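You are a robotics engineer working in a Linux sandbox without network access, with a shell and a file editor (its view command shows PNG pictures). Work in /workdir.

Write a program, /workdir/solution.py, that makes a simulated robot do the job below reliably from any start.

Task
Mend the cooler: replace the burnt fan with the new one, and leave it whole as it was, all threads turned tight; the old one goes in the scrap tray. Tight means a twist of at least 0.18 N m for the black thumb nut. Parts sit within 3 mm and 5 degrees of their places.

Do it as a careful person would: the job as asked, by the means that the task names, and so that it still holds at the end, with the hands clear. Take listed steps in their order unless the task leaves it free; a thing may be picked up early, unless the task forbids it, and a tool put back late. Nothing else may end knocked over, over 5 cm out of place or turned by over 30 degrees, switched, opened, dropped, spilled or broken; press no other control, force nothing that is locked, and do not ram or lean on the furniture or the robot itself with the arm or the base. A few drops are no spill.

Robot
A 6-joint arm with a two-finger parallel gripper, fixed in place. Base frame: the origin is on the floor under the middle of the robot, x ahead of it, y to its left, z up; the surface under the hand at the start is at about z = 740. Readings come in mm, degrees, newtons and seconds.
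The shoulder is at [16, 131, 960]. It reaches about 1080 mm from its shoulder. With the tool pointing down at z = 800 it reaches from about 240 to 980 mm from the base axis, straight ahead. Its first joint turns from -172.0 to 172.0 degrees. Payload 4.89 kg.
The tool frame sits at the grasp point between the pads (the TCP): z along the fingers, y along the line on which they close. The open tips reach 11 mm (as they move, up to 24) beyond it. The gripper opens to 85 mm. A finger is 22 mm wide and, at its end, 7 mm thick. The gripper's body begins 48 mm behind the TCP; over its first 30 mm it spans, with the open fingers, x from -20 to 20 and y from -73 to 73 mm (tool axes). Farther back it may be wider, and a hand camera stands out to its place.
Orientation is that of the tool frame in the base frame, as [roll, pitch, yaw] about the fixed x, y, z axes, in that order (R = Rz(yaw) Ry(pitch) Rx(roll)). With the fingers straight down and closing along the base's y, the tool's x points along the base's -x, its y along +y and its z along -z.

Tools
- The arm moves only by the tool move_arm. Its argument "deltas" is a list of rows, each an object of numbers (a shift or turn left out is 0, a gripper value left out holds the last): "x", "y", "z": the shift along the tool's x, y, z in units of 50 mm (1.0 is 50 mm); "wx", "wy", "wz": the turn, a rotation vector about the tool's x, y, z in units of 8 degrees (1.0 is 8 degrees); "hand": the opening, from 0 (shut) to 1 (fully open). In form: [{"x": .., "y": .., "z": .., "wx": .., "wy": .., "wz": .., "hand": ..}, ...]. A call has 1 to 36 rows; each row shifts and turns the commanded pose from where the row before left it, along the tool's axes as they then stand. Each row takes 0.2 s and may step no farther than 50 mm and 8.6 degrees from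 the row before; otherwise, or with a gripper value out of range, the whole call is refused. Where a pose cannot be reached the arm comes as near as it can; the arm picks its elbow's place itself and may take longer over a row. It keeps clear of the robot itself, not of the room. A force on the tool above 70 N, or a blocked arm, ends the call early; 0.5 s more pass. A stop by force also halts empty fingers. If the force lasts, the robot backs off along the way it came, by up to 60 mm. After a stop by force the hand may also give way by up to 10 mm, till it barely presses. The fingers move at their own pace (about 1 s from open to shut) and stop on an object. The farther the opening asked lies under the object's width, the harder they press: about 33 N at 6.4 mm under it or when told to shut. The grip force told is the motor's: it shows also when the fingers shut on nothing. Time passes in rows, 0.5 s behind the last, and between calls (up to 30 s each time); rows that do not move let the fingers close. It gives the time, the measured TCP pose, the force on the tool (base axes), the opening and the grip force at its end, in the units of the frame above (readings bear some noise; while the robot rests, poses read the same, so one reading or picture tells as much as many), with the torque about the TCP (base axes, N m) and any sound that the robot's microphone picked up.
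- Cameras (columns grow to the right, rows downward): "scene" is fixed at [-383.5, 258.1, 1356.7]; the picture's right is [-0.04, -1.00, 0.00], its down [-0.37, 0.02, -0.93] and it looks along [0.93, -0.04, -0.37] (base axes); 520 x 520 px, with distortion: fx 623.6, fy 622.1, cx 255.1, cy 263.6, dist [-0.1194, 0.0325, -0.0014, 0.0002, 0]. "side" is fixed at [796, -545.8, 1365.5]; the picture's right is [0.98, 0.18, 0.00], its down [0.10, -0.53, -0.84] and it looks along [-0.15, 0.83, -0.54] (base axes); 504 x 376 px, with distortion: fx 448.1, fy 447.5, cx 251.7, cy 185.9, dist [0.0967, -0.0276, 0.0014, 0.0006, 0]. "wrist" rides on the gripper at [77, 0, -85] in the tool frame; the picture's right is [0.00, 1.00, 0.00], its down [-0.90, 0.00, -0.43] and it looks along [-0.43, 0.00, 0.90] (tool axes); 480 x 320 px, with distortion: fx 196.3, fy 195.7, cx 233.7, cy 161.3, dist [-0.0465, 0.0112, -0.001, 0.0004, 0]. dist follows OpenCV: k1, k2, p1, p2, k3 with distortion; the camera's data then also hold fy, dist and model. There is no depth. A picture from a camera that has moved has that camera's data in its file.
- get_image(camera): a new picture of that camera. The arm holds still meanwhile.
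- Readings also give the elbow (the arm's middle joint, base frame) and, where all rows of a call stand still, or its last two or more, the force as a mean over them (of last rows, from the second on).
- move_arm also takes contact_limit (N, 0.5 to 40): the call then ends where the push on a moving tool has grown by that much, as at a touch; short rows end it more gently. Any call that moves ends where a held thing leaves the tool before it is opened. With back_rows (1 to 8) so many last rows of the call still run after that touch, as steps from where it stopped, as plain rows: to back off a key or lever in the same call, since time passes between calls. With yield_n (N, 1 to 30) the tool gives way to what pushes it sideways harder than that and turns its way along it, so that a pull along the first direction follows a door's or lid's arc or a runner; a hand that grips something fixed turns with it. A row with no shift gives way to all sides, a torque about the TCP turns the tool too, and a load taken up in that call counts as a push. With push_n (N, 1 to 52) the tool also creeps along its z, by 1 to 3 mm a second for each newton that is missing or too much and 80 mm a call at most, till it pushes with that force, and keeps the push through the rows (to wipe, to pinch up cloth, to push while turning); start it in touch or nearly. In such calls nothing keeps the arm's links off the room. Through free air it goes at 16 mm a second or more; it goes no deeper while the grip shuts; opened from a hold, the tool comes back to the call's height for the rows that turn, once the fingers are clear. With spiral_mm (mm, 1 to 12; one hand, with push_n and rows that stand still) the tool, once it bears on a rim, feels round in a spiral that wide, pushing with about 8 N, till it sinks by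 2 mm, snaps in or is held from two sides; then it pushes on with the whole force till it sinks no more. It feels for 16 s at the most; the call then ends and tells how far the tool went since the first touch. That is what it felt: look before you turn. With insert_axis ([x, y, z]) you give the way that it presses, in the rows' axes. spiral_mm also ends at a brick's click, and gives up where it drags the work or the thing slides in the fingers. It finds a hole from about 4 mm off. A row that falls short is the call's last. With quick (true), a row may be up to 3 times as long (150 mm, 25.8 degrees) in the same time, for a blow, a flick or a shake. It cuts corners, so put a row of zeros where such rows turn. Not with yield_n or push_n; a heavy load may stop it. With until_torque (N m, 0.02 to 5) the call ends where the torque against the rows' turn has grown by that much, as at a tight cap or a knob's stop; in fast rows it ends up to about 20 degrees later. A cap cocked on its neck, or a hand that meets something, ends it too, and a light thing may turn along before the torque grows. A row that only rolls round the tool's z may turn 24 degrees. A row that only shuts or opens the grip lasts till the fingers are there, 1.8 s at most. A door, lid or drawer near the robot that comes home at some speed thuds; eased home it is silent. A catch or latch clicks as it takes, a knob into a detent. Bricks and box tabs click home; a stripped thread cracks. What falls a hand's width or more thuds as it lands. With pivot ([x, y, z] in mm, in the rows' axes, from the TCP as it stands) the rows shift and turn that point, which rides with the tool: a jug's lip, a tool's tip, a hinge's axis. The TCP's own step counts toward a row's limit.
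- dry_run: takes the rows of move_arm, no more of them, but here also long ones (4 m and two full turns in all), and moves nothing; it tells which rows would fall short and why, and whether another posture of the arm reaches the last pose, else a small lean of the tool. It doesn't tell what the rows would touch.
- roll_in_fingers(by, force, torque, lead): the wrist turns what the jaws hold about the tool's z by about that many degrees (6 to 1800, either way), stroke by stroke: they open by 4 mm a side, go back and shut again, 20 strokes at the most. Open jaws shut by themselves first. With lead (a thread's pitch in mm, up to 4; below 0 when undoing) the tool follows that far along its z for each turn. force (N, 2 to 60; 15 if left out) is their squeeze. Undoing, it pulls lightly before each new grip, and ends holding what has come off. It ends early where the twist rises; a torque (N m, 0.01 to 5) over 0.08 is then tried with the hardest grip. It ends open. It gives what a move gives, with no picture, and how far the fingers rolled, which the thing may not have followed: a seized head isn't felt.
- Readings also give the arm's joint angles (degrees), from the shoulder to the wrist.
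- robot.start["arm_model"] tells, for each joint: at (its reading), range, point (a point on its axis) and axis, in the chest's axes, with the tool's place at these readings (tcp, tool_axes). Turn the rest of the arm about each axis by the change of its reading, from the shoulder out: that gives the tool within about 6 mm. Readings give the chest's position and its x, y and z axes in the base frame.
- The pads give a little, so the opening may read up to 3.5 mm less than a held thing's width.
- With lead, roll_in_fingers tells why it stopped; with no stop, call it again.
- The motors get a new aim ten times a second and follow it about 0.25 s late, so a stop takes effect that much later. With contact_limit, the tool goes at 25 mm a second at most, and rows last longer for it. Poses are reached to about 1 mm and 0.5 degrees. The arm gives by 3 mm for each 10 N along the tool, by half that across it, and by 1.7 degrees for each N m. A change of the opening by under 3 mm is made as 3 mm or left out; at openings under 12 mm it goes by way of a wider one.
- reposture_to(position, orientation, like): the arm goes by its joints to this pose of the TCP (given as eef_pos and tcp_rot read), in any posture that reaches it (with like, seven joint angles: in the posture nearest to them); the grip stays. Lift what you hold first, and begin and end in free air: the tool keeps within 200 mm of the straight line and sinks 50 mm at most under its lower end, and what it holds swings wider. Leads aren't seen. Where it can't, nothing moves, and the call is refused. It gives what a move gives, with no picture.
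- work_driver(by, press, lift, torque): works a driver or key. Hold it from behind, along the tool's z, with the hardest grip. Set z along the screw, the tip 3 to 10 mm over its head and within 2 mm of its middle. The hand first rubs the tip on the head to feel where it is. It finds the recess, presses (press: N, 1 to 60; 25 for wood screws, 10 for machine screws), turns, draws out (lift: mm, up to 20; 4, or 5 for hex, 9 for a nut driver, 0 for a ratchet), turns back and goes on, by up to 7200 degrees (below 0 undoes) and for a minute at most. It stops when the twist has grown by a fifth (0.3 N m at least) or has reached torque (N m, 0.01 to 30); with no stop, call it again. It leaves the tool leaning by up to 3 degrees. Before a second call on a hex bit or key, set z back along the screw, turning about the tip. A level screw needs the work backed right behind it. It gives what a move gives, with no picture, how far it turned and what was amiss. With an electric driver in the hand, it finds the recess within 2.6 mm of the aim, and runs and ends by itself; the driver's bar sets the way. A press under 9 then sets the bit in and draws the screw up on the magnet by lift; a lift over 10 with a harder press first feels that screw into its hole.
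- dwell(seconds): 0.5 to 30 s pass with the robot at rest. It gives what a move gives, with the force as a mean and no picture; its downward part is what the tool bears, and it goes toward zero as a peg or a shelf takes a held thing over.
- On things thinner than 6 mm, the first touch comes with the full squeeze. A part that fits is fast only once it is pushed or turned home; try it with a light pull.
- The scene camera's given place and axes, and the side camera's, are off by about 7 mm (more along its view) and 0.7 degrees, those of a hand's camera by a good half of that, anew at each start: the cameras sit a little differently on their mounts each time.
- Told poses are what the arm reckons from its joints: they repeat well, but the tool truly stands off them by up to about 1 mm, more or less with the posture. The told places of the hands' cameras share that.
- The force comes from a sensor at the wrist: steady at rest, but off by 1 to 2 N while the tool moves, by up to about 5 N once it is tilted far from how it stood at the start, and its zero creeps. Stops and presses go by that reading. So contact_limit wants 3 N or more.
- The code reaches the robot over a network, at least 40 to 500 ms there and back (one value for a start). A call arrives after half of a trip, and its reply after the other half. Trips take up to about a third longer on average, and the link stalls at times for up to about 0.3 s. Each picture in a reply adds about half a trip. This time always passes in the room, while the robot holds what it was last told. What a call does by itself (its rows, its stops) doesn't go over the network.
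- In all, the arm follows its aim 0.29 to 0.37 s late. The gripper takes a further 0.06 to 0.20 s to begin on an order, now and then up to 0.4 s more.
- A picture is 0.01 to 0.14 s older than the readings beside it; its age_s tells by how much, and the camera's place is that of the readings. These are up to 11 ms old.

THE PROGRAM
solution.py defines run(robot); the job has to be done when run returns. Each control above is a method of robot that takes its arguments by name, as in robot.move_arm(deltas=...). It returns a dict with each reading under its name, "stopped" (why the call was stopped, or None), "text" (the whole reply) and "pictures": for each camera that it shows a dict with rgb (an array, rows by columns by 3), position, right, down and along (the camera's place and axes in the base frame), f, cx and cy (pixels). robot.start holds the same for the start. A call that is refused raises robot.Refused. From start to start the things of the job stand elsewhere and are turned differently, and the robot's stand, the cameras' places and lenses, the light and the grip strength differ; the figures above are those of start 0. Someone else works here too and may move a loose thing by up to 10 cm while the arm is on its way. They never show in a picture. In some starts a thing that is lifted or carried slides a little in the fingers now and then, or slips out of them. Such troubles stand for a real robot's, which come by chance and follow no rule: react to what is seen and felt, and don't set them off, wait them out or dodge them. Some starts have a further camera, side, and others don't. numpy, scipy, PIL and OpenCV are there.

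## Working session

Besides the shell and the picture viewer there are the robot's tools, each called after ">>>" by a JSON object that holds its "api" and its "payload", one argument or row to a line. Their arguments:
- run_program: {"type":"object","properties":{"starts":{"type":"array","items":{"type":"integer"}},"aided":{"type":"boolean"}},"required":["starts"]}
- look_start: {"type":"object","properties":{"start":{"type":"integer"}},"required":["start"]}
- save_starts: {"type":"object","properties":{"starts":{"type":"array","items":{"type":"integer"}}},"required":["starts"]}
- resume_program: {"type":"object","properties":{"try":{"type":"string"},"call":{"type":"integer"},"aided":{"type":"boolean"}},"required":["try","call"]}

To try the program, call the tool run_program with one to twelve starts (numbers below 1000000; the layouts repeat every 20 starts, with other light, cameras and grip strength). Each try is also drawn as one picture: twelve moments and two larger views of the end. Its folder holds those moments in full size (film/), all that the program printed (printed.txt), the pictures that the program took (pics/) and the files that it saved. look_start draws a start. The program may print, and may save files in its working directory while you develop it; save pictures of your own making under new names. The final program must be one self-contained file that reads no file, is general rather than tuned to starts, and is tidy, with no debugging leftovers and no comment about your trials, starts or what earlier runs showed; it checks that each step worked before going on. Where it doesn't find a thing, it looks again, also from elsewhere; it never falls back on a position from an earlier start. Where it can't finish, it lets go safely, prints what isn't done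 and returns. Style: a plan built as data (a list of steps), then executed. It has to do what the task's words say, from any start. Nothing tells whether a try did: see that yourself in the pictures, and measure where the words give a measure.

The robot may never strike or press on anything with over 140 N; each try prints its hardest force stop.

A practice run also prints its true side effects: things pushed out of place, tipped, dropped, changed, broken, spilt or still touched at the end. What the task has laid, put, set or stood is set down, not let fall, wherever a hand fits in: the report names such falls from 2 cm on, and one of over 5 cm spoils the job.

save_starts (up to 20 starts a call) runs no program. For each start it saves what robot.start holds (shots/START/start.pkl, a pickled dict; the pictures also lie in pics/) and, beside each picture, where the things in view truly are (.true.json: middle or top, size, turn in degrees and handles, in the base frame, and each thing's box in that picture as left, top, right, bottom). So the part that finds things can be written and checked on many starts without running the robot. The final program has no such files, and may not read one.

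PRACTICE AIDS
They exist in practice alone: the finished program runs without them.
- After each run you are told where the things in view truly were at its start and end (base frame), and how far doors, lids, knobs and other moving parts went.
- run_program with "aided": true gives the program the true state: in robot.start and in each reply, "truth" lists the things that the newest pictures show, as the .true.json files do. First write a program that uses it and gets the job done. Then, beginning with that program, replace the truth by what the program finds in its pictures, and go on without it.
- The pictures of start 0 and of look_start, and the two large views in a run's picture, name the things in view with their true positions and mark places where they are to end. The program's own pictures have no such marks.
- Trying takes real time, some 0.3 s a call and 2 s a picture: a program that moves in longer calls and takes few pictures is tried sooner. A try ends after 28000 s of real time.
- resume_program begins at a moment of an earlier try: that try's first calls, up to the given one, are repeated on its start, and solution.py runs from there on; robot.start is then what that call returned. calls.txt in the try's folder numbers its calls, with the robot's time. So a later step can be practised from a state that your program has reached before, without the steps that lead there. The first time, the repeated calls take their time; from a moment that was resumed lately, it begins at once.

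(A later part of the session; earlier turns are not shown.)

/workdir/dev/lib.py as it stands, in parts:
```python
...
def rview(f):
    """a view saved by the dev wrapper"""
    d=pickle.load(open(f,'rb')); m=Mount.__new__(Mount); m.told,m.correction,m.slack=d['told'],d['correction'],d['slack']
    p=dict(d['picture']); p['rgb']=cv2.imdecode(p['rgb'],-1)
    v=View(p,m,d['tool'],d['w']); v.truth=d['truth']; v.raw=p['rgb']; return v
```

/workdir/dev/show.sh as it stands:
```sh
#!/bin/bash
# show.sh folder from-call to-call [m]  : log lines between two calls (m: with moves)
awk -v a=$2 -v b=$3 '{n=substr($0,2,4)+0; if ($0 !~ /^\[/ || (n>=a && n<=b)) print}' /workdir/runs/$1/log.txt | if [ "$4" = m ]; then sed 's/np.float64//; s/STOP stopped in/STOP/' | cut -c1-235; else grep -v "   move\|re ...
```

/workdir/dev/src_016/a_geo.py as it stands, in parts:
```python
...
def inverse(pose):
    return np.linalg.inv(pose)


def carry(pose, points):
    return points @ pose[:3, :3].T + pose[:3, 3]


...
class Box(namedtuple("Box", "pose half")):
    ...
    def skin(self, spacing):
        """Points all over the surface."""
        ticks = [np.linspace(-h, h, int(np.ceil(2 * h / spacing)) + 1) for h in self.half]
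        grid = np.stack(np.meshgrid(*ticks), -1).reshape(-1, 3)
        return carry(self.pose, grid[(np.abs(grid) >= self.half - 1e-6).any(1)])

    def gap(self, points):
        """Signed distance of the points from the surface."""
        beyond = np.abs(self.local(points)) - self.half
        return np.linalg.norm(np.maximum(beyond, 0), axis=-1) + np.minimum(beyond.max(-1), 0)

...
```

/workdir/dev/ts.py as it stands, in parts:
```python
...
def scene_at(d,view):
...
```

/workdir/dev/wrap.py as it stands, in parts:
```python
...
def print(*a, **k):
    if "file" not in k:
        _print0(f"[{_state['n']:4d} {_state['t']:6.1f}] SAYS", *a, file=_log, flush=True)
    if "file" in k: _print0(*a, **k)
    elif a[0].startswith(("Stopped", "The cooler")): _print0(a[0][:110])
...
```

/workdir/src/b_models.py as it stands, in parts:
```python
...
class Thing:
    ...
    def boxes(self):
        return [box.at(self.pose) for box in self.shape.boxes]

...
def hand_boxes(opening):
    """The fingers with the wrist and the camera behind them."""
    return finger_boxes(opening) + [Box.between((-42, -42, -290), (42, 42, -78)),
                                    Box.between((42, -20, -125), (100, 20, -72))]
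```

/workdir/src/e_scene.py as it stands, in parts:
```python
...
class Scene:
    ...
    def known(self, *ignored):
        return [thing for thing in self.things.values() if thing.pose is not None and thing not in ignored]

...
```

```bash
cd /workdir; dev/show.sh 019_start15 160 184 m | cut -c1-250 | grep -v "> travel\|> regrip"; dev/show.sh 019_start15 524 530 m | cut -c1-250;  grep "STEP\|calibrate\|lower" runs/019_start15/log.txt | head -12 | cut -c1-220
```

```text
[ 160  735.1]    move 1 {'x': 0.5, 'y': -7.6, 'z': 3.9, 'wz': 7.5} {'hand': 85.0} -> [575.0, -105.9, 879.2] [179.9, -0.2, 0.2] F[0.7, 0.2, 0.7] T[-0.03, 0.08, 0.01] w84.8 j153.4  
[ 161  736.3]    move dwell {'seconds': 0.5} -> [574.9, -105.9, 879.1] [-180.0, -0.2, 0.3] F[0.71, 0.08, 0.5] T[-0.03, 0.09, 0.01] w84.8  
[ 162  736.3]   look v034 (574.9,-105.9,879.1 h0.3 t179.8)
[ 162  736.3]   FIT f038 search:left nut v34 sup 0.73 fill 0.75 seen 1.00 (602.0,-104.2,752.6 h-57.0 t90.0)  | truth black thumb nut [603.0, -105.0, 752.0] yaw 34.0 tilt 90 err [-1.   0.8  0.6]
[ 162  736.3] STEP take off the right nut cpu 480 rss 197
[ 163  759.1]    move 1 {} {'hand': (37.6)} -> [574.9, -105.9, 879.1] [-180.0, -0.2, 0.3] F[0.67, 0.13, 0.27] T[-0.02, 0.09, 0.01] w37.9 j153.3  
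[ 164  761.3]    move 7 {'x': 140.5, 'y': 258.3, 'z': -36.3, 'wz': 15.9} {} -> [679.8, -381.5, 915.5] [-179.7, -0.1, -15.8] F[0.3, 1.1, 0.8] T[-0.18, 0.04, 0.0] w37.9 j153.5  
[ 165  762.3]    move 1 {'wz': 12.2} {} -> [680.8, -381.0, 915.6] [-179.9, -0.2, -27.9] F[0.4, 0.6, -0.1] T[-0.11, 0.05, 0.0] w37.9 j165.7  
[ 165  762.3]  > lower (680.3,-381.3,871.8 h-28.1 t180.0) force=6 beyond=0
[ 166  764.4]    move 6 {'z': 27.0} {'contact_limit': 6} -> [680.4, -381.3, 888.6] [-179.9, -0.2, -27.7] F[0.2, 0.9, 0.6] T[-0.14, 0.02, 0.02] w37.9 j165.5  
[ 167  766.6]    move 7 {'z': 13.0} {'contact_limit': 6} -> [680.2, -381.2, 874.9] [-179.9, -0.2, -27.7] F[0.1, 0.2, 0.8] T[-0.04, 0.01, 0.01] w37.9 j165.5  
[ 167  766.6]  < lower 3.10 cpu 0.0 
[ 167  766.6] SAYS take off the right nut: the fingers met something on their way to the right nut
[ 168  769.0]    move 8 {'z': -40.0} {'contact_limit': 18} -> [680.3, -381.2, 915.1] [-179.9, -0.2, -27.7] F[0.5, 0.4, -0.4] T[-0.08, 0.07, 0.0] w37.9 j165.5  
[ 169  770.0]    move 1 {} {'hand': (37.6)} -> [680.4, -381.2, 915.1] [-179.9, -0.2, -27.7] F[0.54, 0.49, -0.43] T[-0.07, 0.11, 0.0] w37.9 j165.5  
[ 169  770.0]  > lower (680.3,-381.3,871.8 h-28.1 t180.0) force=6 beyond=0
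[ 170  772.0]    move 6 {'z': 27.0} {'contact_limit': 6} -> [680.1, -381.1, 888.7] [-179.9, -0.2, -27.7] F[0.5, 0.2, 0.4] T[-0.03, 0.07, 0.01] w37.9 j165.5  
[ 171  774.2]    move 7 {'z': 13.0} {'contact_limit': 6} -> [680.3, -381.3, 874.6] [-179.9, -0.2, -27.7] F[0.2, 0.7, 0.4] T[-0.1, 0.01, 0.01] w37.9 j165.5  
[ 171  774.2]  < lower 2.80 cpu 0.0 
[ 171  774.2] SAYS take off the right nut: the fingers met something on their way to the right nut
[ 172  776.6]    move 8 {'z': -40.0} {'contact_limit': 18} -> [680.4, -381.4, 915.0] [-179.9, -0.2, -27.7] F[0.2, 0.4, -0.2] T[-0.07, 0.03, 0.0] w37.9 j165.5  
[ 173  777.6]    move 1 {} {'hand': (37.6)} -> [680.4, -381.4, 914.9] [-179.9, -0.2, -27.7] F[0.26, 0.39, -0.25] T[-0.09, 0.05, 0.0] w37.9 j165.5  
[ 173  777.6]  > lower (680.3,-381.3,871.8 h-28.1 t180.0) force=6 beyond=0
[ 174  779.6]    move 6 {'z': 27.0} {'contact_limit': 6} -> [680.3, -381.3, 887.9] [-179.9, -0.2, -27.7] F[0.2, 0.1, 0.5] T[-0.02, 0.02, 0.02] w37.9 j165.5  
[ 175  781.8]    move 7 {'z': 13.0} {'contact_limit': 6} -> [680.4, -381.3, 874.4] [-179.9, -0.2, -27.7] F[0.2, 0.5, 0.2] T[-0.08, 0.02, 0.01] w37.9 j165.5  
[ 175  781.8]  < lower 2.60 cpu 0.0 
[ 175  781.8] SAYS take off the right nut: the fingers met something on their way to the right nut
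[ 176  784.2]    move 8 {'z': -40.0} {'contact_limit': 18} -> [679.9, -381.2, 914.8] [-179.9, -0.2, -27.7] F[0.0, -0.1, -0.3] T[-0.01, -0.02, 0.0] w37.9 j165.5  
[ 177  785.2]    move 1 {} {'hand': (37.6)} -> [679.9, -381.2, 914.6] [-179.9, -0.2, -27.7] F[0.16, 0.1, -0.43] T[-0.02, 0.01, 0.0] w37.9 j165.5  
[ 177  785.2]  > lower (680.3,-381.3,871.8 h-28.1 t180.0) force=6 beyond=0
[ 178  787.2]    move 6 {'z': 27.0} {'contact_limit': 6} -> [680.0, -381.3, 888.0] [-179.9, -0.2, -27.7] F[0.4, 0.8, 1.0] T[-0.14, 0.06, 0.02] w37.9 j165.5  
[ 179  789.4]    move 7 {'z': 13.0} {'contact_limit': 6} -> [680.0, -381.2, 873.9] [-179.9, -0.2, -27.7] F[0.5, 0.7, 0.4] T[-0.11, 0.06, 0.02] w37.9 j165.5  
[ 179  789.4]  < lower 2.10 cpu 0.0 
[ 179  789.4] SAYS take off the right nut: the fingers met something on their way to the right nut
[ 180  791.8]    move 8 {'z': -40.0} {'contact_limit': 18} -> [680.1, -381.3, 914.4] [-179.9, -0.2, -27.7] F[0.4, 0.9, -0.5] T[-0.14, 0.05, 0.0] w37.9 j165.5  
[ 181  792.8]    move 1 {} {'hand': (37.6)} -> [680.1, -381.3, 914.3] [-179.9, -0.2, -27.7] F[0.37, 0.71, -0.53] T[-0.08, 0.04, 0.0] w37.9 j165.5  
[ 181  792.8]  > lower (680.3,-381.3,871.8 h-28.1 t180.0) force=6 beyond=0
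[ 182  794.8]    move 6 {'z': 27.0} {'contact_limit': 6} -> [680.1, -381.2, 887.5] [-179.9, -0.2, -27.7] F[0.7, 0.3, 0.1] T[-0.06, 0.1, 0.02] w37.9 j165.5  
[ 183  797.0]    move 7 {'z': 13.0} {'contact_limit': 6} -> [680.8, -380.6, 873.7] [-179.9, -0.2, -27.7] F[0.8, 0.3, 0.6] T[-0.06, 0.11, 0.01] w37.9 j165.6  
[ 183  797.0]  < lower 1.90 cpu 0.0 
[ 184  798.0]    move 1 {'y': 0.4, 'z': 0.9, 'wx': -0.1, 'wy': -0.1, 'wz': 0.2} {} -> [680.1, -381.5, 873.0] [-179.9, -0.2, -28.3] F[0.7, -0.1, 0.5] T[0.01, 0.08, 0.02] w37.9 j166.0  
[ 524 1450.6]   look v092 (679.9,-299.0,900.7 h90.4 t179.0)
[ 524 1450.6]   FIT f099 track:install v92 sup 0.89 fill 1.00 seen 0.96 (679.9,-298.4,840.7 h90.6 t0.0)  | truth fan grille [680.0, -299.0, 840.0] yaw -90.0 tilt 0 err [-0.1  0.6  0.7]
[ 524 1450.6]       guess (679.9,-299.3,840.7 h90.3 t0.0)
[ 524 1450.6] STEP screw on the left nut, loosely cpu 611 rss 197
[ 524 1450.6]  > start_thread left nut
[ 524 1450.6]  > take left nut
[ 524 1450.6]  > choose_grasp left nut 2.50
[ 524 1450.6]  < choose_grasp Grasp(607.7,-113.1,768.0 h123.0 t145.0)(0.0,-0.0,18.3 h0.0 t125.0) cpu 0.1 
[ 524 1450.6]  > travel (621.8,-134.7,804.9 h123.0 t145.0) 39.56
[ 525 1453.9]    move 9 {'x': 113.6, 'y': -11.3, 'z': 125.7, 'wx': 9.6, 'wy': 32.4, 'wz': -32.5} {'hand': (39.6)} -> [622.2, -134.9, 804.9] [-179.9, -34.3, 123.2] F[-2.2, -0.8, 4.0] T[-0.28, -0.35, -0.16] w39.1 j20.4  
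[ 525 1453.9]  > confirm left nut
[ 526 1455.2]    move dwell {'seconds': 0.5} -> [622.3, -135.0, 804.9] [-179.9, -34.1, 123.2] F[-1.93, -1.03, 3.68] T[-0.21, -0.33, -0.15] w39.1  
[ 527 1455.2]   look v093 (622.3,-135.0,804.9 h123.2 t145.9)
[ 527 1455.2]   FIT f100 track:confirm v93 sup 0.68 fill 0.82 seen 1.00 (602.6,-104.6,753.0 h123.8 t90.0)  | truth black thumb nut [603.0, -105.0, 752.0] yaw 34.0 tilt 90 err [-0.4  0.4  1. ]
[ 527 1455.2]       guess (602.0,-104.2,753.0 h123.0 t90.0)
[ 528 1457.0]    move 9 {'x': -0.6, 'y': 0.6, 'z': 44.6, 'wx': 0.4, 'wz': -0.6} {'contact_limit': 6} -> [622.1, -134.4, 804.2] [-179.9, -33.4, 123.2] F[-2.1, 0.7, 4.6] T[-0.3, -0.43, -0.11] w39.1 j20.7 STOP row 3: the force on the tool
[ 528 1457.0] SAYS screw on the left nut, loosely: the fingers met something on their way to the left nut
[ 529 1459.3]    move 8 {'x': 22.0, 'y': -0.1, 'z': -33.4} {'contact_limit': 18} -> [622.2, -135.0, 844.2] [179.8, -34.9, 123.4] F[-1.6, -0.6, -0.4] T[0.15, -0.16, -0.13] w39.1 j19.9  
[ 529 1459.3]  > start_thread left nut
[ 529 1459.3]  > take left nut
[ 529 1459.3]  > choose_grasp left nut 7.50
[ 529 1459.3]  < choose_grasp Grasp(605.7,-109.3,768.3 h123.8 t160.0)(-0.0,-0.0,16.3 h0.0 t110.0) cpu 0.1 
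[ 529 1459.3]  > travel (614.3,-122.1,810.6 h123.8 t160.0) 39.56
[ 530 1460.8]    move 2 {'x': -4.2, 'y': 0.3, 'z': 36.3, 'wx': 0.2, 'wy': -13.4, 'wz': -0.5} {'hand': (39.6)} -> [613.7, -121.9, 811.0] [179.8, -21.5, 124.1] F[-1.0, -0.2, 0.1] T[0.03, -0.13, -0.04] w39.1 j24.1  
[ 530 1460.8]  > confirm left nut
[   0    0.0] STEP find the cooler cpu 1 rss 87
[   7   12.8] STEP find the leaflet cpu 3 rss 125
[   7   12.8] STEP look for room before the cooler cpu 5 rss 138
[  10   20.0] STEP feel for the bench cpu 5 rss 138
[  11   22.8]  > lower (540.8,-298.7,763.8 h-179.6 t180.0) force=4 beyond=15
[  13   27.0]  < lower 0.20 cpu 0.0 
[  14   28.6] STEP calibrate the hand camera cpu 5 rss 138
[  26   48.1]   FIT f004 calibrate v7 sup 0.85 fill 0.90 seen 1.00 (679.9,-299.3,740.2 h-89.7 t0.0)  | truth burnt fan [680.0, -300.0, 800.0] yaw -90.0 tilt 0 err [ -0.1   0.7 -59.8]
[  26   48.1]   FIT f005 track:calibrate_camera v7 sup 0.63 fill 0.83 seen 0.45 (828.1,-339.4,740.2 h-88.9 t0.0)  | truth fan [777.0, -486.0, 754.0] yaw 97.0 tilt 0 err [ 51.1 146.6 -13.8]
[  26   48.1] STEP find the scrap tray cpu 9 rss 197
[  26   48.1] STEP find the new fan cpu 12 rss 197
[  26   48.1] STEP take off the left nut cpu 16 rss 197
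```

```bash
cd /workdir; cat > /tmp/t.py <<'E'
import sys; sys.argv=['x']; __name__='m'
exec(open('/workdir/dev/ts.py').read())
def near(d,v,w):
    sc=scene_at(d,v); view=rview(f'{d}/v{v:03d}.pkl'); out=[]
    for i,b in enumerate(hand_boxes(w)):
        pts=carry(view.tool,b.skin(4))
        for th in sc.known():
            for j,ob in enumerate(th.boxes()):
                g=ob.gap(pts); k=g.argmin(); out.append((round(g[k],1),i,th.name,j,carry(inverse(view.tool),pts[k]).round(0)))
    for o in sorted(out,key=lambda o:o[0])[:5]: print(o)
near('/workdir/runs/019_start15',93,39)
E
python3 /tmp/t.py; dev/show.sh 019_start15 549 561 m | cut -c1-230 | grep -v "travel\|guess"; echo; dev/show.sh 019_start11 556 573 m | cut -c1-230| grep -v "travel\|guess"
```

```text
(np.float64(0.8), 9, 'grille', 0, array([-42., -14., -78.]))
(np.float64(9.8), 9, 'cassette', 0, array([-42., -10., -78.]))
(np.float64(10.8), 9, 'cooler', 4, array([-42.,   2., -94.]))
(np.float64(19.7), 0, 'grille', 0, array([-22., -14., -76.]))
(np.float64(21.8), 9, 'frame', 0, array([-42., -14., -78.]))
[ 549 1486.0]    move 12 {'x': 11.5, 'z': 19.9} {'contact_limit': 5.0} -> [559.4, -120.7, 766.4] [-179.9, 29.8, 90.2] F[-0.1, 1.1, 1.0] T[-0.13, 0.03, 0.0] w24.0 j72.0 STOP row 8: the force on the tool changed by as much as was as
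[ 549 1486.0]  < lower 1.43 cpu 0.0 
[ 549 1486.0]  > let_go
[ 550 1487.4]    move 1 {} {'hand': (39.6)} -> [559.4, -120.8, 766.4] [-179.9, 29.8, 90.2] F[0.17, 0.83, 0.67] T[-0.14, 0.02, 0.01] w39.1 j72.0  
[ 551 1489.0]    move 4 {'z': -45.0} {} -> [558.3, -99.2, 805.2] [-179.9, 29.8, 90.2] F[-0.1, 0.6, 0.3] T[-0.14, 0.01, 0.01] w39.1 j74.7  
[ 551 1489.0]  < let_go left nut cpu 0.0 
[ 551 1489.0]  > confirm left nut
[ 552 1490.2]    move dwell {'seconds': 0.5} -> [558.3, -99.2, 805.0] [-179.9, 29.8, 90.2] F[-0.16, 0.48, 0.33] T[-0.11, 0.03, -0.01] w39.1  
[ 553 1490.2]   look v098 (558.3,-99.2,805.0 h90.2 t150.2)
[ 553 1490.2]   FIT f105 track:confirm v98 sup 0.63 fill 0.87 seen 1.00 (559.2,-134.0,748.7 h89.3 t42.5)  | truth black thumb nut [559.0, -131.0, 751.0] yaw 61.0 tilt 42 err [ 0.2 -3.  -2.3]
[ 553 1490.2]  > take left nut
[ 553 1490.2]  > choose_grasp left nut 7.50
[ 553 1490.2]  < choose_grasp Grasp(559.5,-144.8,765.6 h89.6 t147.5)(-0.0,-0.0,20.0 h0.0 t170.0) cpu 0.5 
[ 554 1494.3]    move 11 {'x': -74.9, 'y': -0.3, 'z': 3.9, 'wx': -0.1, 'wy': 62.3, 'wz': 0.1} {'hand': (39.6)} -> [559.3, -169.3, 803.7] [-179.3, -32.5, 89.7] F[-1.4, -0.8, -0.1] T[0.15, -0.18, -0.09] w39.1 j41.1  
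[ 554 1494.3]  > confirm left nut
[ 555 1495.5]    move dwell {'seconds': 0.5} -> [559.3, -169.2, 803.7] [-179.3, -32.4, 89.7] F[-1.45, -0.81, -0.13] T[0.14, -0.21, -0.11] w39.1  
[ 556 1495.5]   look v099 (559.3,-169.2,803.7 h89.7 t147.6)
[ 556 1495.5]   FIT f106 track:confirm v99 sup 0.95 fill 0.89 seen 1.00 (559.1,-130.5,748.3 h85.6 t41.4)  | truth black thumb nut [559.0, -131.0, 751.0] yaw 61.0 tilt 42 err [ 0.1  0.5 -2.7]
[ 556 1495.5]  > choose_grasp left nut 7.50
[ 556 1495.5]  < choose_grasp Grasp(559.7,-140.9,765.3 h86.4 t148.6)(-0.0,-0.0,20.0 h0.0 t170.0) cpu 0.6 
[ 557 1498.1]    move 3 {'x': 4.2, 'y': 1.3, 'z': 2.4, 'wx': 0.9, 'wy': -1.2, 'wz': 2.7} {'hand': (39.6)} -> [560.7, -164.1, 803.5] [-176.8, -31.2, 86.7] F[-1.6, -0.7, -0.4] T[0.14, -0.22, -0.11] w39.1 j44.9  
[ 557 1498.1]  > confirm left nut
[ 558 1499.3]    move dwell {'seconds': 0.5} -> [560.4, -164.3, 803.8] [-176.8, -31.2, 86.7] F[-1.35, -0.54, -0.58] T[0.17, -0.19, -0.1] w39.1  
[ 559 1499.3]   look v100 (560.4,-164.3,803.8 h86.7 t148.7)
[ 559 1499.3]   FIT f107 track:confirm v100 sup 0.91 fill 0.93 seen 1.00 (559.1,-130.6,746.8 h84.7 t39.0)  | truth black thumb nut [559.0, -131.0, 751.0] yaw 61.0 tilt 42 err [ 0.1  0.4 -4.2]
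[ 560 1502.8]    move 10 {'x': 0.9, 'y': 0.8, 'z': 46.1, 'wx': 1.0, 'wy': -2.4, 'wz': 0.7} {'contact_limit': 6} -> [560.4, -142.2, 766.7] [-175.5, -28.7, 86.0] F[-1.7, -0.9, 0.5] T[0.15, -0.23, -0.12] w39.1 j48.6 STOP row 10: the 
[ 560 1502.8] SAYS screw on the left nut, loosely: the fingers met something on their way to the left nut
[ 561 1505.2]    move 8 {'x': 19.2, 'y': -2.8, 'z': -35.0} {'contact_limit': 18} -> [560.5, -142.5, 806.5] [-175.4, -28.7, 86.0] F[-1.9, -1.2, -0.9] T[0.24, -0.23, -0.14] w39.1 j48.6  
[ 561 1505.2]  > start_thread left nut
[ 561 1505.2]  > take left nut
[ 561 1505.2]  > choose_grasp left nut 12.50
[ 561 1505.2]  < choose_grasp Grasp(560.4,-137.7,767.4 h86.7 t160.7)(-0.0,-0.0,21.7 h0.0 t160.0) cpu 1.0 

[ 556 1449.1]    move 14 {'wz': -332.0} {} -> [563.9, 326.5, 873.8] [179.9, 0.2, 6.4] F[0.1, -0.1, -0.4] T[0.02, 0.0, 0.01] w37.5 j-166.4  
[ 557 1450.5]    move dwell {'seconds': 0.5} -> [564.0, 326.5, 873.8] [179.9, 0.2, 6.2] F[0.09, -0.24, -0.27] T[-0.01, 0.01, 0.01] w37.5  
[ 558 1452.3]    move 1 {} {'hand': (15.6)} -> [564.0, 326.5, 873.8] [179.9, 0.2, 6.2] F[0.08, -0.3, -0.2] T[0.18, -0.02, 0.0] w25.2 j-166.2  
[ 559 1456.1]    move 14 {'z': 0.9, 'wz': 332.0} {'until_torque': 0.15} -> [564.2, 326.3, 872.7] [179.9, -0.2, 34.0] F[0.5, -0.5, 2.5] T[-0.07, -0.02, 0.02] w24.9 j166.0  
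[ 560 1457.6]    move 1 {} {'hand': (37.6)} -> [564.4, 326.3, 871.6] [179.9, -0.2, 34.0] F[0.13, 0.17, 0.24] T[-0.02, 0.02, -0.02] w38.1 j166.1  
[ 561 1460.3]    move 8 {'z': -40.0} {'contact_limit': 18} -> [563.9, 326.2, 912.2] [179.9, -0.2, 34.0] F[0.2, 0.3, -1.1] T[-0.05, 0.01, -0.01] w38.1 j166.1  
[ 561 1460.3] STEP screw on the right nut cpu 457 rss 201
[ 561 1460.3]  > start_thread right nut
[ 561 1460.3]  > take right nut
[ 561 1460.3]  > choose_grasp right nut 2.50
[ 561 1460.3]  < choose_grasp Grasp(672.1,84.4,766.1 h10.1 t130.0)(0.0,-0.0,26.8 h180.0 t50.0) cpu 0.5 
[ 562 1463.8]    move 10 {'x': -96.0, 'y': 251.1, 'z': 102.7, 'wx': -9.9, 'wy': 48.6, 'wz': 23.9} {'hand': (39.6)} -> [638.4, 78.6, 794.2] [179.8, -50.0, 10.5] F[1.7, -2.2, -0.3] T[0.19, 0.1, 0.26] w38.1 j164.3  
[ 562 1463.8]  > confirm right nut
[ 563 1465.2]    move dwell {'seconds': 0.5} -> [638.5, 78.8, 794.1] [179.9, -50.0, 10.5] F[1.58, -2.26, -0.38] T[0.22, 0.06, 0.29] w38.1  
[ 564 1465.2]   look v092 (638.5,78.8,794.1 h10.5 t130.0)
[ 564 1465.2]   FIT f098 track:confirm v92 sup 0.92 fill 0.80 seen 1.00 (692.0,87.9,748.9 h-111.2 t180.0)  | truth black thumb nut [692.0, 88.0, 748.0] yaw 92.0 tilt 180 err [ 0.  -0.1  0.9]
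[ 565 1468.8]    move 9 {'x': -0.2, 'y': -0.7, 'z': 44.8, 'wx': -1.0, 'wz': 0.8} {'contact_limit': 6} -> [672.3, 85.3, 765.1] [179.9, -49.9, 9.1] F[1.2, -2.1, -0.9] T[0.19, 0.0, 0.23] w38.1 j167.1  
[ 565 1468.8]  > confirm right nut
[ 566 1470.1]    move dwell {'seconds': 0.5} -> [672.3, 85.3, 765.0] [179.9, -50.0, 9.1] F[1.12, -2.11, -0.76] T[0.18, -0.01, 0.22] w38.1  
[ 567 1470.1]   look v093 (672.3,85.3,765.0 h9.1 t130.0)
[ 567 1470.1]   FIT f099 track:confirm v93 sup 0.87 fill 0.85 seen 1.00 (691.8,87.9,748.9 h-106.9 t180.0)  | truth black thumb nut [692.0, 88.0, 748.0] yaw 92.0 tilt 180 err [-0.2 -0.1  0.9]
[ 568 1472.1]    move 1 {'x': -0.1, 'y': 1.5, 'z': -0.1, 'wx': 3.3, 'wz': -2.7} {} -> [672.4, 83.9, 765.2] [179.8, -50.0, 13.2] F[1.4, -1.6, -0.5] T[0.14, 0.07, 0.19] w38.1 j162.9  
[ 569 1473.3]    move 1 {'x': 0.1, 'y': 0.2, 'z': -0.6} {} -> [672.4, 83.9, 765.3] [179.9, -50.0, 13.2] F[1.3, -1.8, -1.2] T[0.17, -0.02, 0.22] w38.1 j162.9  
[ 570 1474.5]    move 1 {'x': 0.1, 'y': 0.2, 'z': -0.6} {} -> [672.5, 82.8, 766.2] [179.9, -50.0, 13.2] F[1.4, -2.3, -0.9] T[0.2, 0.03, 0.26] w38.1 j162.8  
[ 571 1475.7]    move 1 {'x': -0.2, 'y': -0.3, 'z': -0.2} {} -> [671.3, 83.0, 766.0] [179.9, -50.0, 13.2] F[1.6, -2.2, -1.0] T[0.21, 0.04, 0.26] w38.1 j162.8  
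[ 572 1477.4]    move 1 {} {'hand': (15.6)} -> [671.0, 82.9, 766.3] [-179.5, -50.4, 12.7] F[1.25, -2.25, 0.23] T[0.2, 0.01, 0.26] w13.2 j163.0 STOP row 1: the held thing left the tool; the commanded pose is now the measured one 
[ 573 1479.0]    move 1 {} {'hand': (39.6)} -> [671.0, 83.0, 766.2] [-179.5, -50.4, 12.7] F[1.54, -2.34, -1.13] T[0.23, 0.02, 0.3] w39.5 j163.0  
[ 573 1479.0] SAYS screw on the right nut: the fingers missed the right nut
```

```bash
cd /workdir; dev/show.sh 019_start34 478 489 m | cut -c1-200| grep -v "travel\|guess"; echo; dev/show.sh 019_start34 162 216 | grep "FIT\|Grasp" | cut -c1-200; echo;  dev/show.sh 019_start17 149 170 | grep "FIT\|Grasp" | cut -c1-200
```

```text
[ 478  980.6]    move dwell {'seconds': 0.5} -> [558.1, -176.7, 794.0] [180.0, -50.0, 73.5] F[1.31, 0.86, 0.31] T[-0.1, 0.12, 0.13] w40.0  
[ 479  980.6]   look v083 (558.1,-176.7,794.0 h73.5 t130.0)
[ 479  980.6]   FIT f086 track:confirm v83 sup 0.91 fill 0.78 seen 1.00 (574.1,-124.9,748.7 h28.7 t180.0)  | truth black thumb nut [574.0, -124.0, 748.0] yaw 105.0 tilt 180 err [ 0.1 -0.9  0.7]
[ 480  983.7]    move 9 {'x': -0.3, 'y': 0.7, 'z': 44.6, 'wx': 0.3, 'wz': -0.3} {'contact_limit': 6} -> [568.5, -143.9, 765.2] [-180.0, -50.0, 74.0] F[0.2, 1.1, 0.3] T[-0.11, 0.0, 0.0] w40.0 j44.7  
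[ 480  983.7]  > confirm left nut
[ 481  984.9]    move dwell {'seconds': 0.5} -> [568.5, -144.0, 765.3] [-180.0, -50.0, 74.0] F[0.02, 1.1, 0.24] T[-0.1, -0.04, -0.04] w40.0  
[ 482  984.9]   look v084 (568.5,-144.0,765.3 h74.0 t130.0)
[ 482  984.9]   FIT f087 track:confirm v84 sup 0.85 fill 0.85 seen 1.00 (574.3,-124.9,748.7 h24.2 t180.0)  | truth black thumb nut [574.0, -124.0, 748.0] yaw 105.0 tilt 180 err [ 0.3 -0.9  0.7]
[ 483  986.4]    move 1 {'y': -1.4, 'wx': -3.4, 'wz': 2.9} {} -> [567.5, -143.5, 765.3] [-179.8, -50.0, 69.1] F[0.7, 0.6, 0.0] T[-0.03, 0.02, 0.05] w40.0 j49.1  
[ 484  987.3]    move 1 {'y': -0.1, 'z': -0.5} {} -> [566.7, -144.3, 765.2] [-179.9, -50.0, 69.2] F[0.7, 0.5, -0.3] T[0.02, 0.01, 0.06] w40.0 j48.9  
[ 485  988.3]    move 1 {'x': 0.4, 'y': 0.1, 'z': -0.1} {} -> [567.4, -143.6, 766.3] [-179.9, -50.0, 69.2] F[1.0, 0.7, 0.8] T[-0.12, 0.09, 0.07] w40.0 j49.1  
[ 486  989.2]    move 1 {'x': -0.3, 'y': -0.1, 'z': -0.1} {} -> [567.2, -143.7, 766.1] [-179.9, -50.0, 69.2] F[0.9, 0.4, 0.7] T[-0.08, 0.08, 0.07] w40.0 j49.0  
[ 487  991.2]    move 1 {} {'hand': (15.6)} -> [567.0, -144.5, 767.3] [-180.0, -50.1, 69.3] F[0.33, -0.23, 2.53] T[0.05, 0.04, 0.1] w18.5 j48.8  
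[ 488  992.5]    move 1 {} {'hand': (39.6)} -> [567.0, -144.5, 766.0] [-180.0, -50.1, 69.2] F[0.59, -0.1, 1.1] T[0.0, 0.07, 0.1] w39.2 j48.8  
[ 488  992.5] SAYS screw on the left nut, loosely: the fingers missed the left nut
[ 489  994.9]    move 8 {'x': 30.6, 'z': -25.7} {'contact_limit': 18} -> [566.8, -144.2, 805.9] [-180.0, -50.1, 69.3] F[0.6, 1.3, 0.1] T[-0.1, 0.05, 0.0] w39.2 j48.9  
[ 489  994.9]  > find left nut

[ 165  344.1]   FIT f016 search:grille v12 sup 0.80 fill 1.00 seen 1.00 (568.8,-340.8,748.7 h-109.4 t9.9)  | truth fan grille [569.0, -341.0, 748.0] yaw -110.0 tilt 171 err [-0.2  0.2  0.7]
[ 168  361.5]   FIT f017 search:grille v13 sup 0.75 fill 1.00 seen 1.00 (568.7,-340.7,747.7 h-109.8 t8.9)  | truth fan grille [569.0, -341.0, 748.0] yaw -110.0 tilt 171 err [-0.3  0.3 -0.3]
[ 168  361.5]  < choose_grasp Grasp(568.7,-340.7,762.5 h70.2 t180.0)(0.0,-0.0,17.8 h-0.0 t180.0) cpu 0.0 
[ 171  382.5]   FIT f018 track:confirm v14 sup 0.67 fill 1.00 seen 1.00 (569.3,-341.6,744.7 h-109.7 t0.0)  | truth fan grille [569.0, -341.0, 748.0] yaw -110.0 tilt 171 err [ 0.3 -0.6 -3.3]
[ 174  386.9]   FIT f019 track:confirm v15 sup 0.42 fill 1.00 seen 1.00 (569.8,-341.6,744.7 h-109.2 t0.0)  | truth fan grille [569.0, -341.0, 748.0] yaw -110.0 tilt 171 err [ 0.8 -0.6 -3.3]
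[ 178  392.4]   FIT f020 search:grille v16 sup 0.97 fill 1.00 seen 1.00 (569.0,-341.5,748.0 h70.1 t9.4)  | truth fan grille [569.0, -341.0, 748.0] yaw -110.0 tilt 171 err [ 0.  -0.5 -0. ]
[ 181  405.1]   FIT f021 search:grille v17 sup 0.97 fill 1.00 seen 1.00 (569.2,-341.5,748.3 h70.1 t7.6)  | truth fan grille [569.0, -341.0, 748.0] yaw -110.0 tilt 171 err [ 0.2 -0.5  0.3]
[ 181  405.1]  < choose_grasp Grasp(569.2,-341.5,762.5 h70.1 t180.0)(0.0,-0.0,17.8 h-0.0 t180.0) cpu 0.0 
[ 184  424.7]   FIT f022 track:confirm v18 sup 0.60 fill 1.00 seen 1.00 (569.6,-341.6,744.7 h-109.6 t0.0)  | truth fan grille [569.0, -341.0, 748.0] yaw -110.0 tilt 171 err [ 0.6 -0.6 -3.3]
[ 187  429.0]   FIT f023 track:confirm v19 sup 0.42 fill 1.00 seen 1.00 (570.5,-341.6,744.7 h-109.0 t0.0)  | truth fan grille [569.0, -341.0, 748.0] yaw -110.0 tilt 171 err [ 1.5 -0.6 -3.3]
[ 191  434.5]   FIT f024 search:grille v20 sup 0.97 fill 1.00 seen 1.00 (568.6,-341.2,747.7 h70.1 t4.2)  | truth fan grille [569.0, -341.0, 748.0] yaw -110.0 tilt 171 err [-0.4 -0.2 -0.3]
[ 194  447.4]   FIT f025 search:grille v21 sup 0.95 fill 1.00 seen 1.00 (568.9,-341.6,749.1 h70.2 t6.9)  | truth fan grille [569.0, -341.0, 748.0] yaw -110.0 tilt 171 err [-0.1 -0.6  1.1]
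[ 194  447.4]  < choose_grasp Grasp(568.9,-341.6,762.5 h70.2 t180.0)(0.0,-0.0,17.8 h-0.0 t180.0) cpu 0.0 
[ 197  468.4]   FIT f026 track:confirm v22 sup 0.66 fill 1.00 seen 1.00 (569.4,-341.5,744.7 h-109.7 t0.0)  | truth fan grille [569.0, -341.0, 748.0] yaw -110.0 tilt 171 err [ 0.4 -0.5 -3.3]
[ 200  472.7]   FIT f027 track:confirm v23 sup 0.38 fill 1.00 seen 1.00 (570.1,-341.7,744.7 h-109.1 t0.0)  | truth fan grille [569.0, -341.0, 748.0] yaw -110.0 tilt 171 err [ 1.1 -0.7 -3.3]
[ 204  478.2]   FIT f028 search:grille v24 sup 0.97 fill 1.00 seen 1.00 (569.1,-341.1,747.4 h70.1 t5.3)  | truth fan grille [569.0, -341.0, 748.0] yaw -110.0 tilt 171 err [ 0.1 -0.1 -0.6]
[ 207  491.1]   FIT f029 search:grille v25 sup 0.97 fill 1.00 seen 1.00 (569.1,-341.3,748.2 h-109.9 t7.0)  | truth fan grille [569.0, -341.0, 748.0] yaw -110.0 tilt 171 err [ 0.1 -0.3  0.2]
[ 207  491.1]  < choose_grasp Grasp(569.1,-341.3,762.5 h70.1 t180.0)(0.0,-0.0,17.8 h-0.0 t180.0) cpu 0.0 
[ 210  511.0]   FIT f030 track:confirm v26 sup 0.64 fill 1.00 seen 1.00 (569.3,-341.6,744.7 h-109.5 t0.0)  | truth fan grille [569.0, -341.0, 748.0] yaw -110.0 tilt 171 err [ 0.3 -0.6 -3.3]
[ 213  515.4]   FIT f031 track:confirm v27 sup 0.40 fill 1.00 seen 1.00 (570.5,-341.8,744.7 h-108.8 t0.0)  | truth fan grille [569.0, -341.0, 748.0] yaw -110.0 tilt 171 err [ 1.5 -0.8 -3.3]

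[ 152  346.3]   FIT f014 search:right nut v10 sup 0.71 fill 0.80 seen 1.00 (527.8,-223.4,748.5 h-128.9 t0.0)  | truth black thumb nut [526.0, -224.0, 751.0] yaw -75.0 tilt 42 err [ 1.8  0.6 -2.5]
[ 155  368.6]   FIT f015 search:right nut v11 sup 0.88 fill 0.82 seen 1.00 (525.5,-224.3,748.8 h26.2 t47.4)  | truth black thumb nut [526.0, -224.0, 751.0] yaw -75.0 tilt 42 err [-0.5 -0.3 -2.2]
[ 155  368.6]   FIT f016 search:new fan v11 sup 0.85 fill 0.84 seen 1.00 (631.8,-323.2,753.8 h-54.2 t0.0)  | truth fan [632.0, -323.0, 754.0] yaw -144.0 tilt 0 err [-0.2 -0.2 -0.2]
[ 155  368.6]  < choose_grasp Grasp(519.6,-213.1,773.8 h12.2 t153.4)(0.0,-0.0,28.0 h-0.0 t130.0) cpu 0.3 
[ 158  398.6]   FIT f017 track:confirm v12 sup 0.72 fill 0.89 seen 1.00 (524.8,-226.7,746.6 h26.3 t47.9)  | truth black thumb nut [526.0, -224.0, 751.0] yaw -75.0 tilt 42 err [-1.2 -2.7 -4.4]
[ 158  398.6]  < choose_grasp Grasp(518.8,-215.3,771.5 h13.0 t152.8)(0.0,-0.0,28.0 h-0.0 t130.0) cpu 0.3 
[ 161  402.3]   FIT f018 track:confirm v13 sup 0.59 fill 0.91 seen 1.00 (524.7,-227.2,745.8 h26.0 t46.3)  | truth black thumb nut [526.0, -224.0, 751.0] yaw -75.0 tilt 42 err [-1.3 -3.2 -5.2]
[ 163  408.6]  < choose_grasp Grasp(518.1,-216.1,770.7 h12.8 t152.6)(0.0,-0.0,28.0 h-0.0 t130.0) cpu 0.5 
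[ 166  412.0]   FIT f019 track:confirm v14 sup 0.62 fill 0.91 seen 1.00 (524.9,-227.0,745.0 h23.7 t46.1)  | truth black thumb nut [526.0, -224.0, 751.0] yaw -75.0 tilt 42 err [-1.1 -3.  -6. ]
[ 168  418.3]  < choose_grasp Grasp(519.8,-220.8,771.9 h19.7 t163.3)(0.0,-0.0,28.0 h-0.0 t130.0) cpu 0.5 
```

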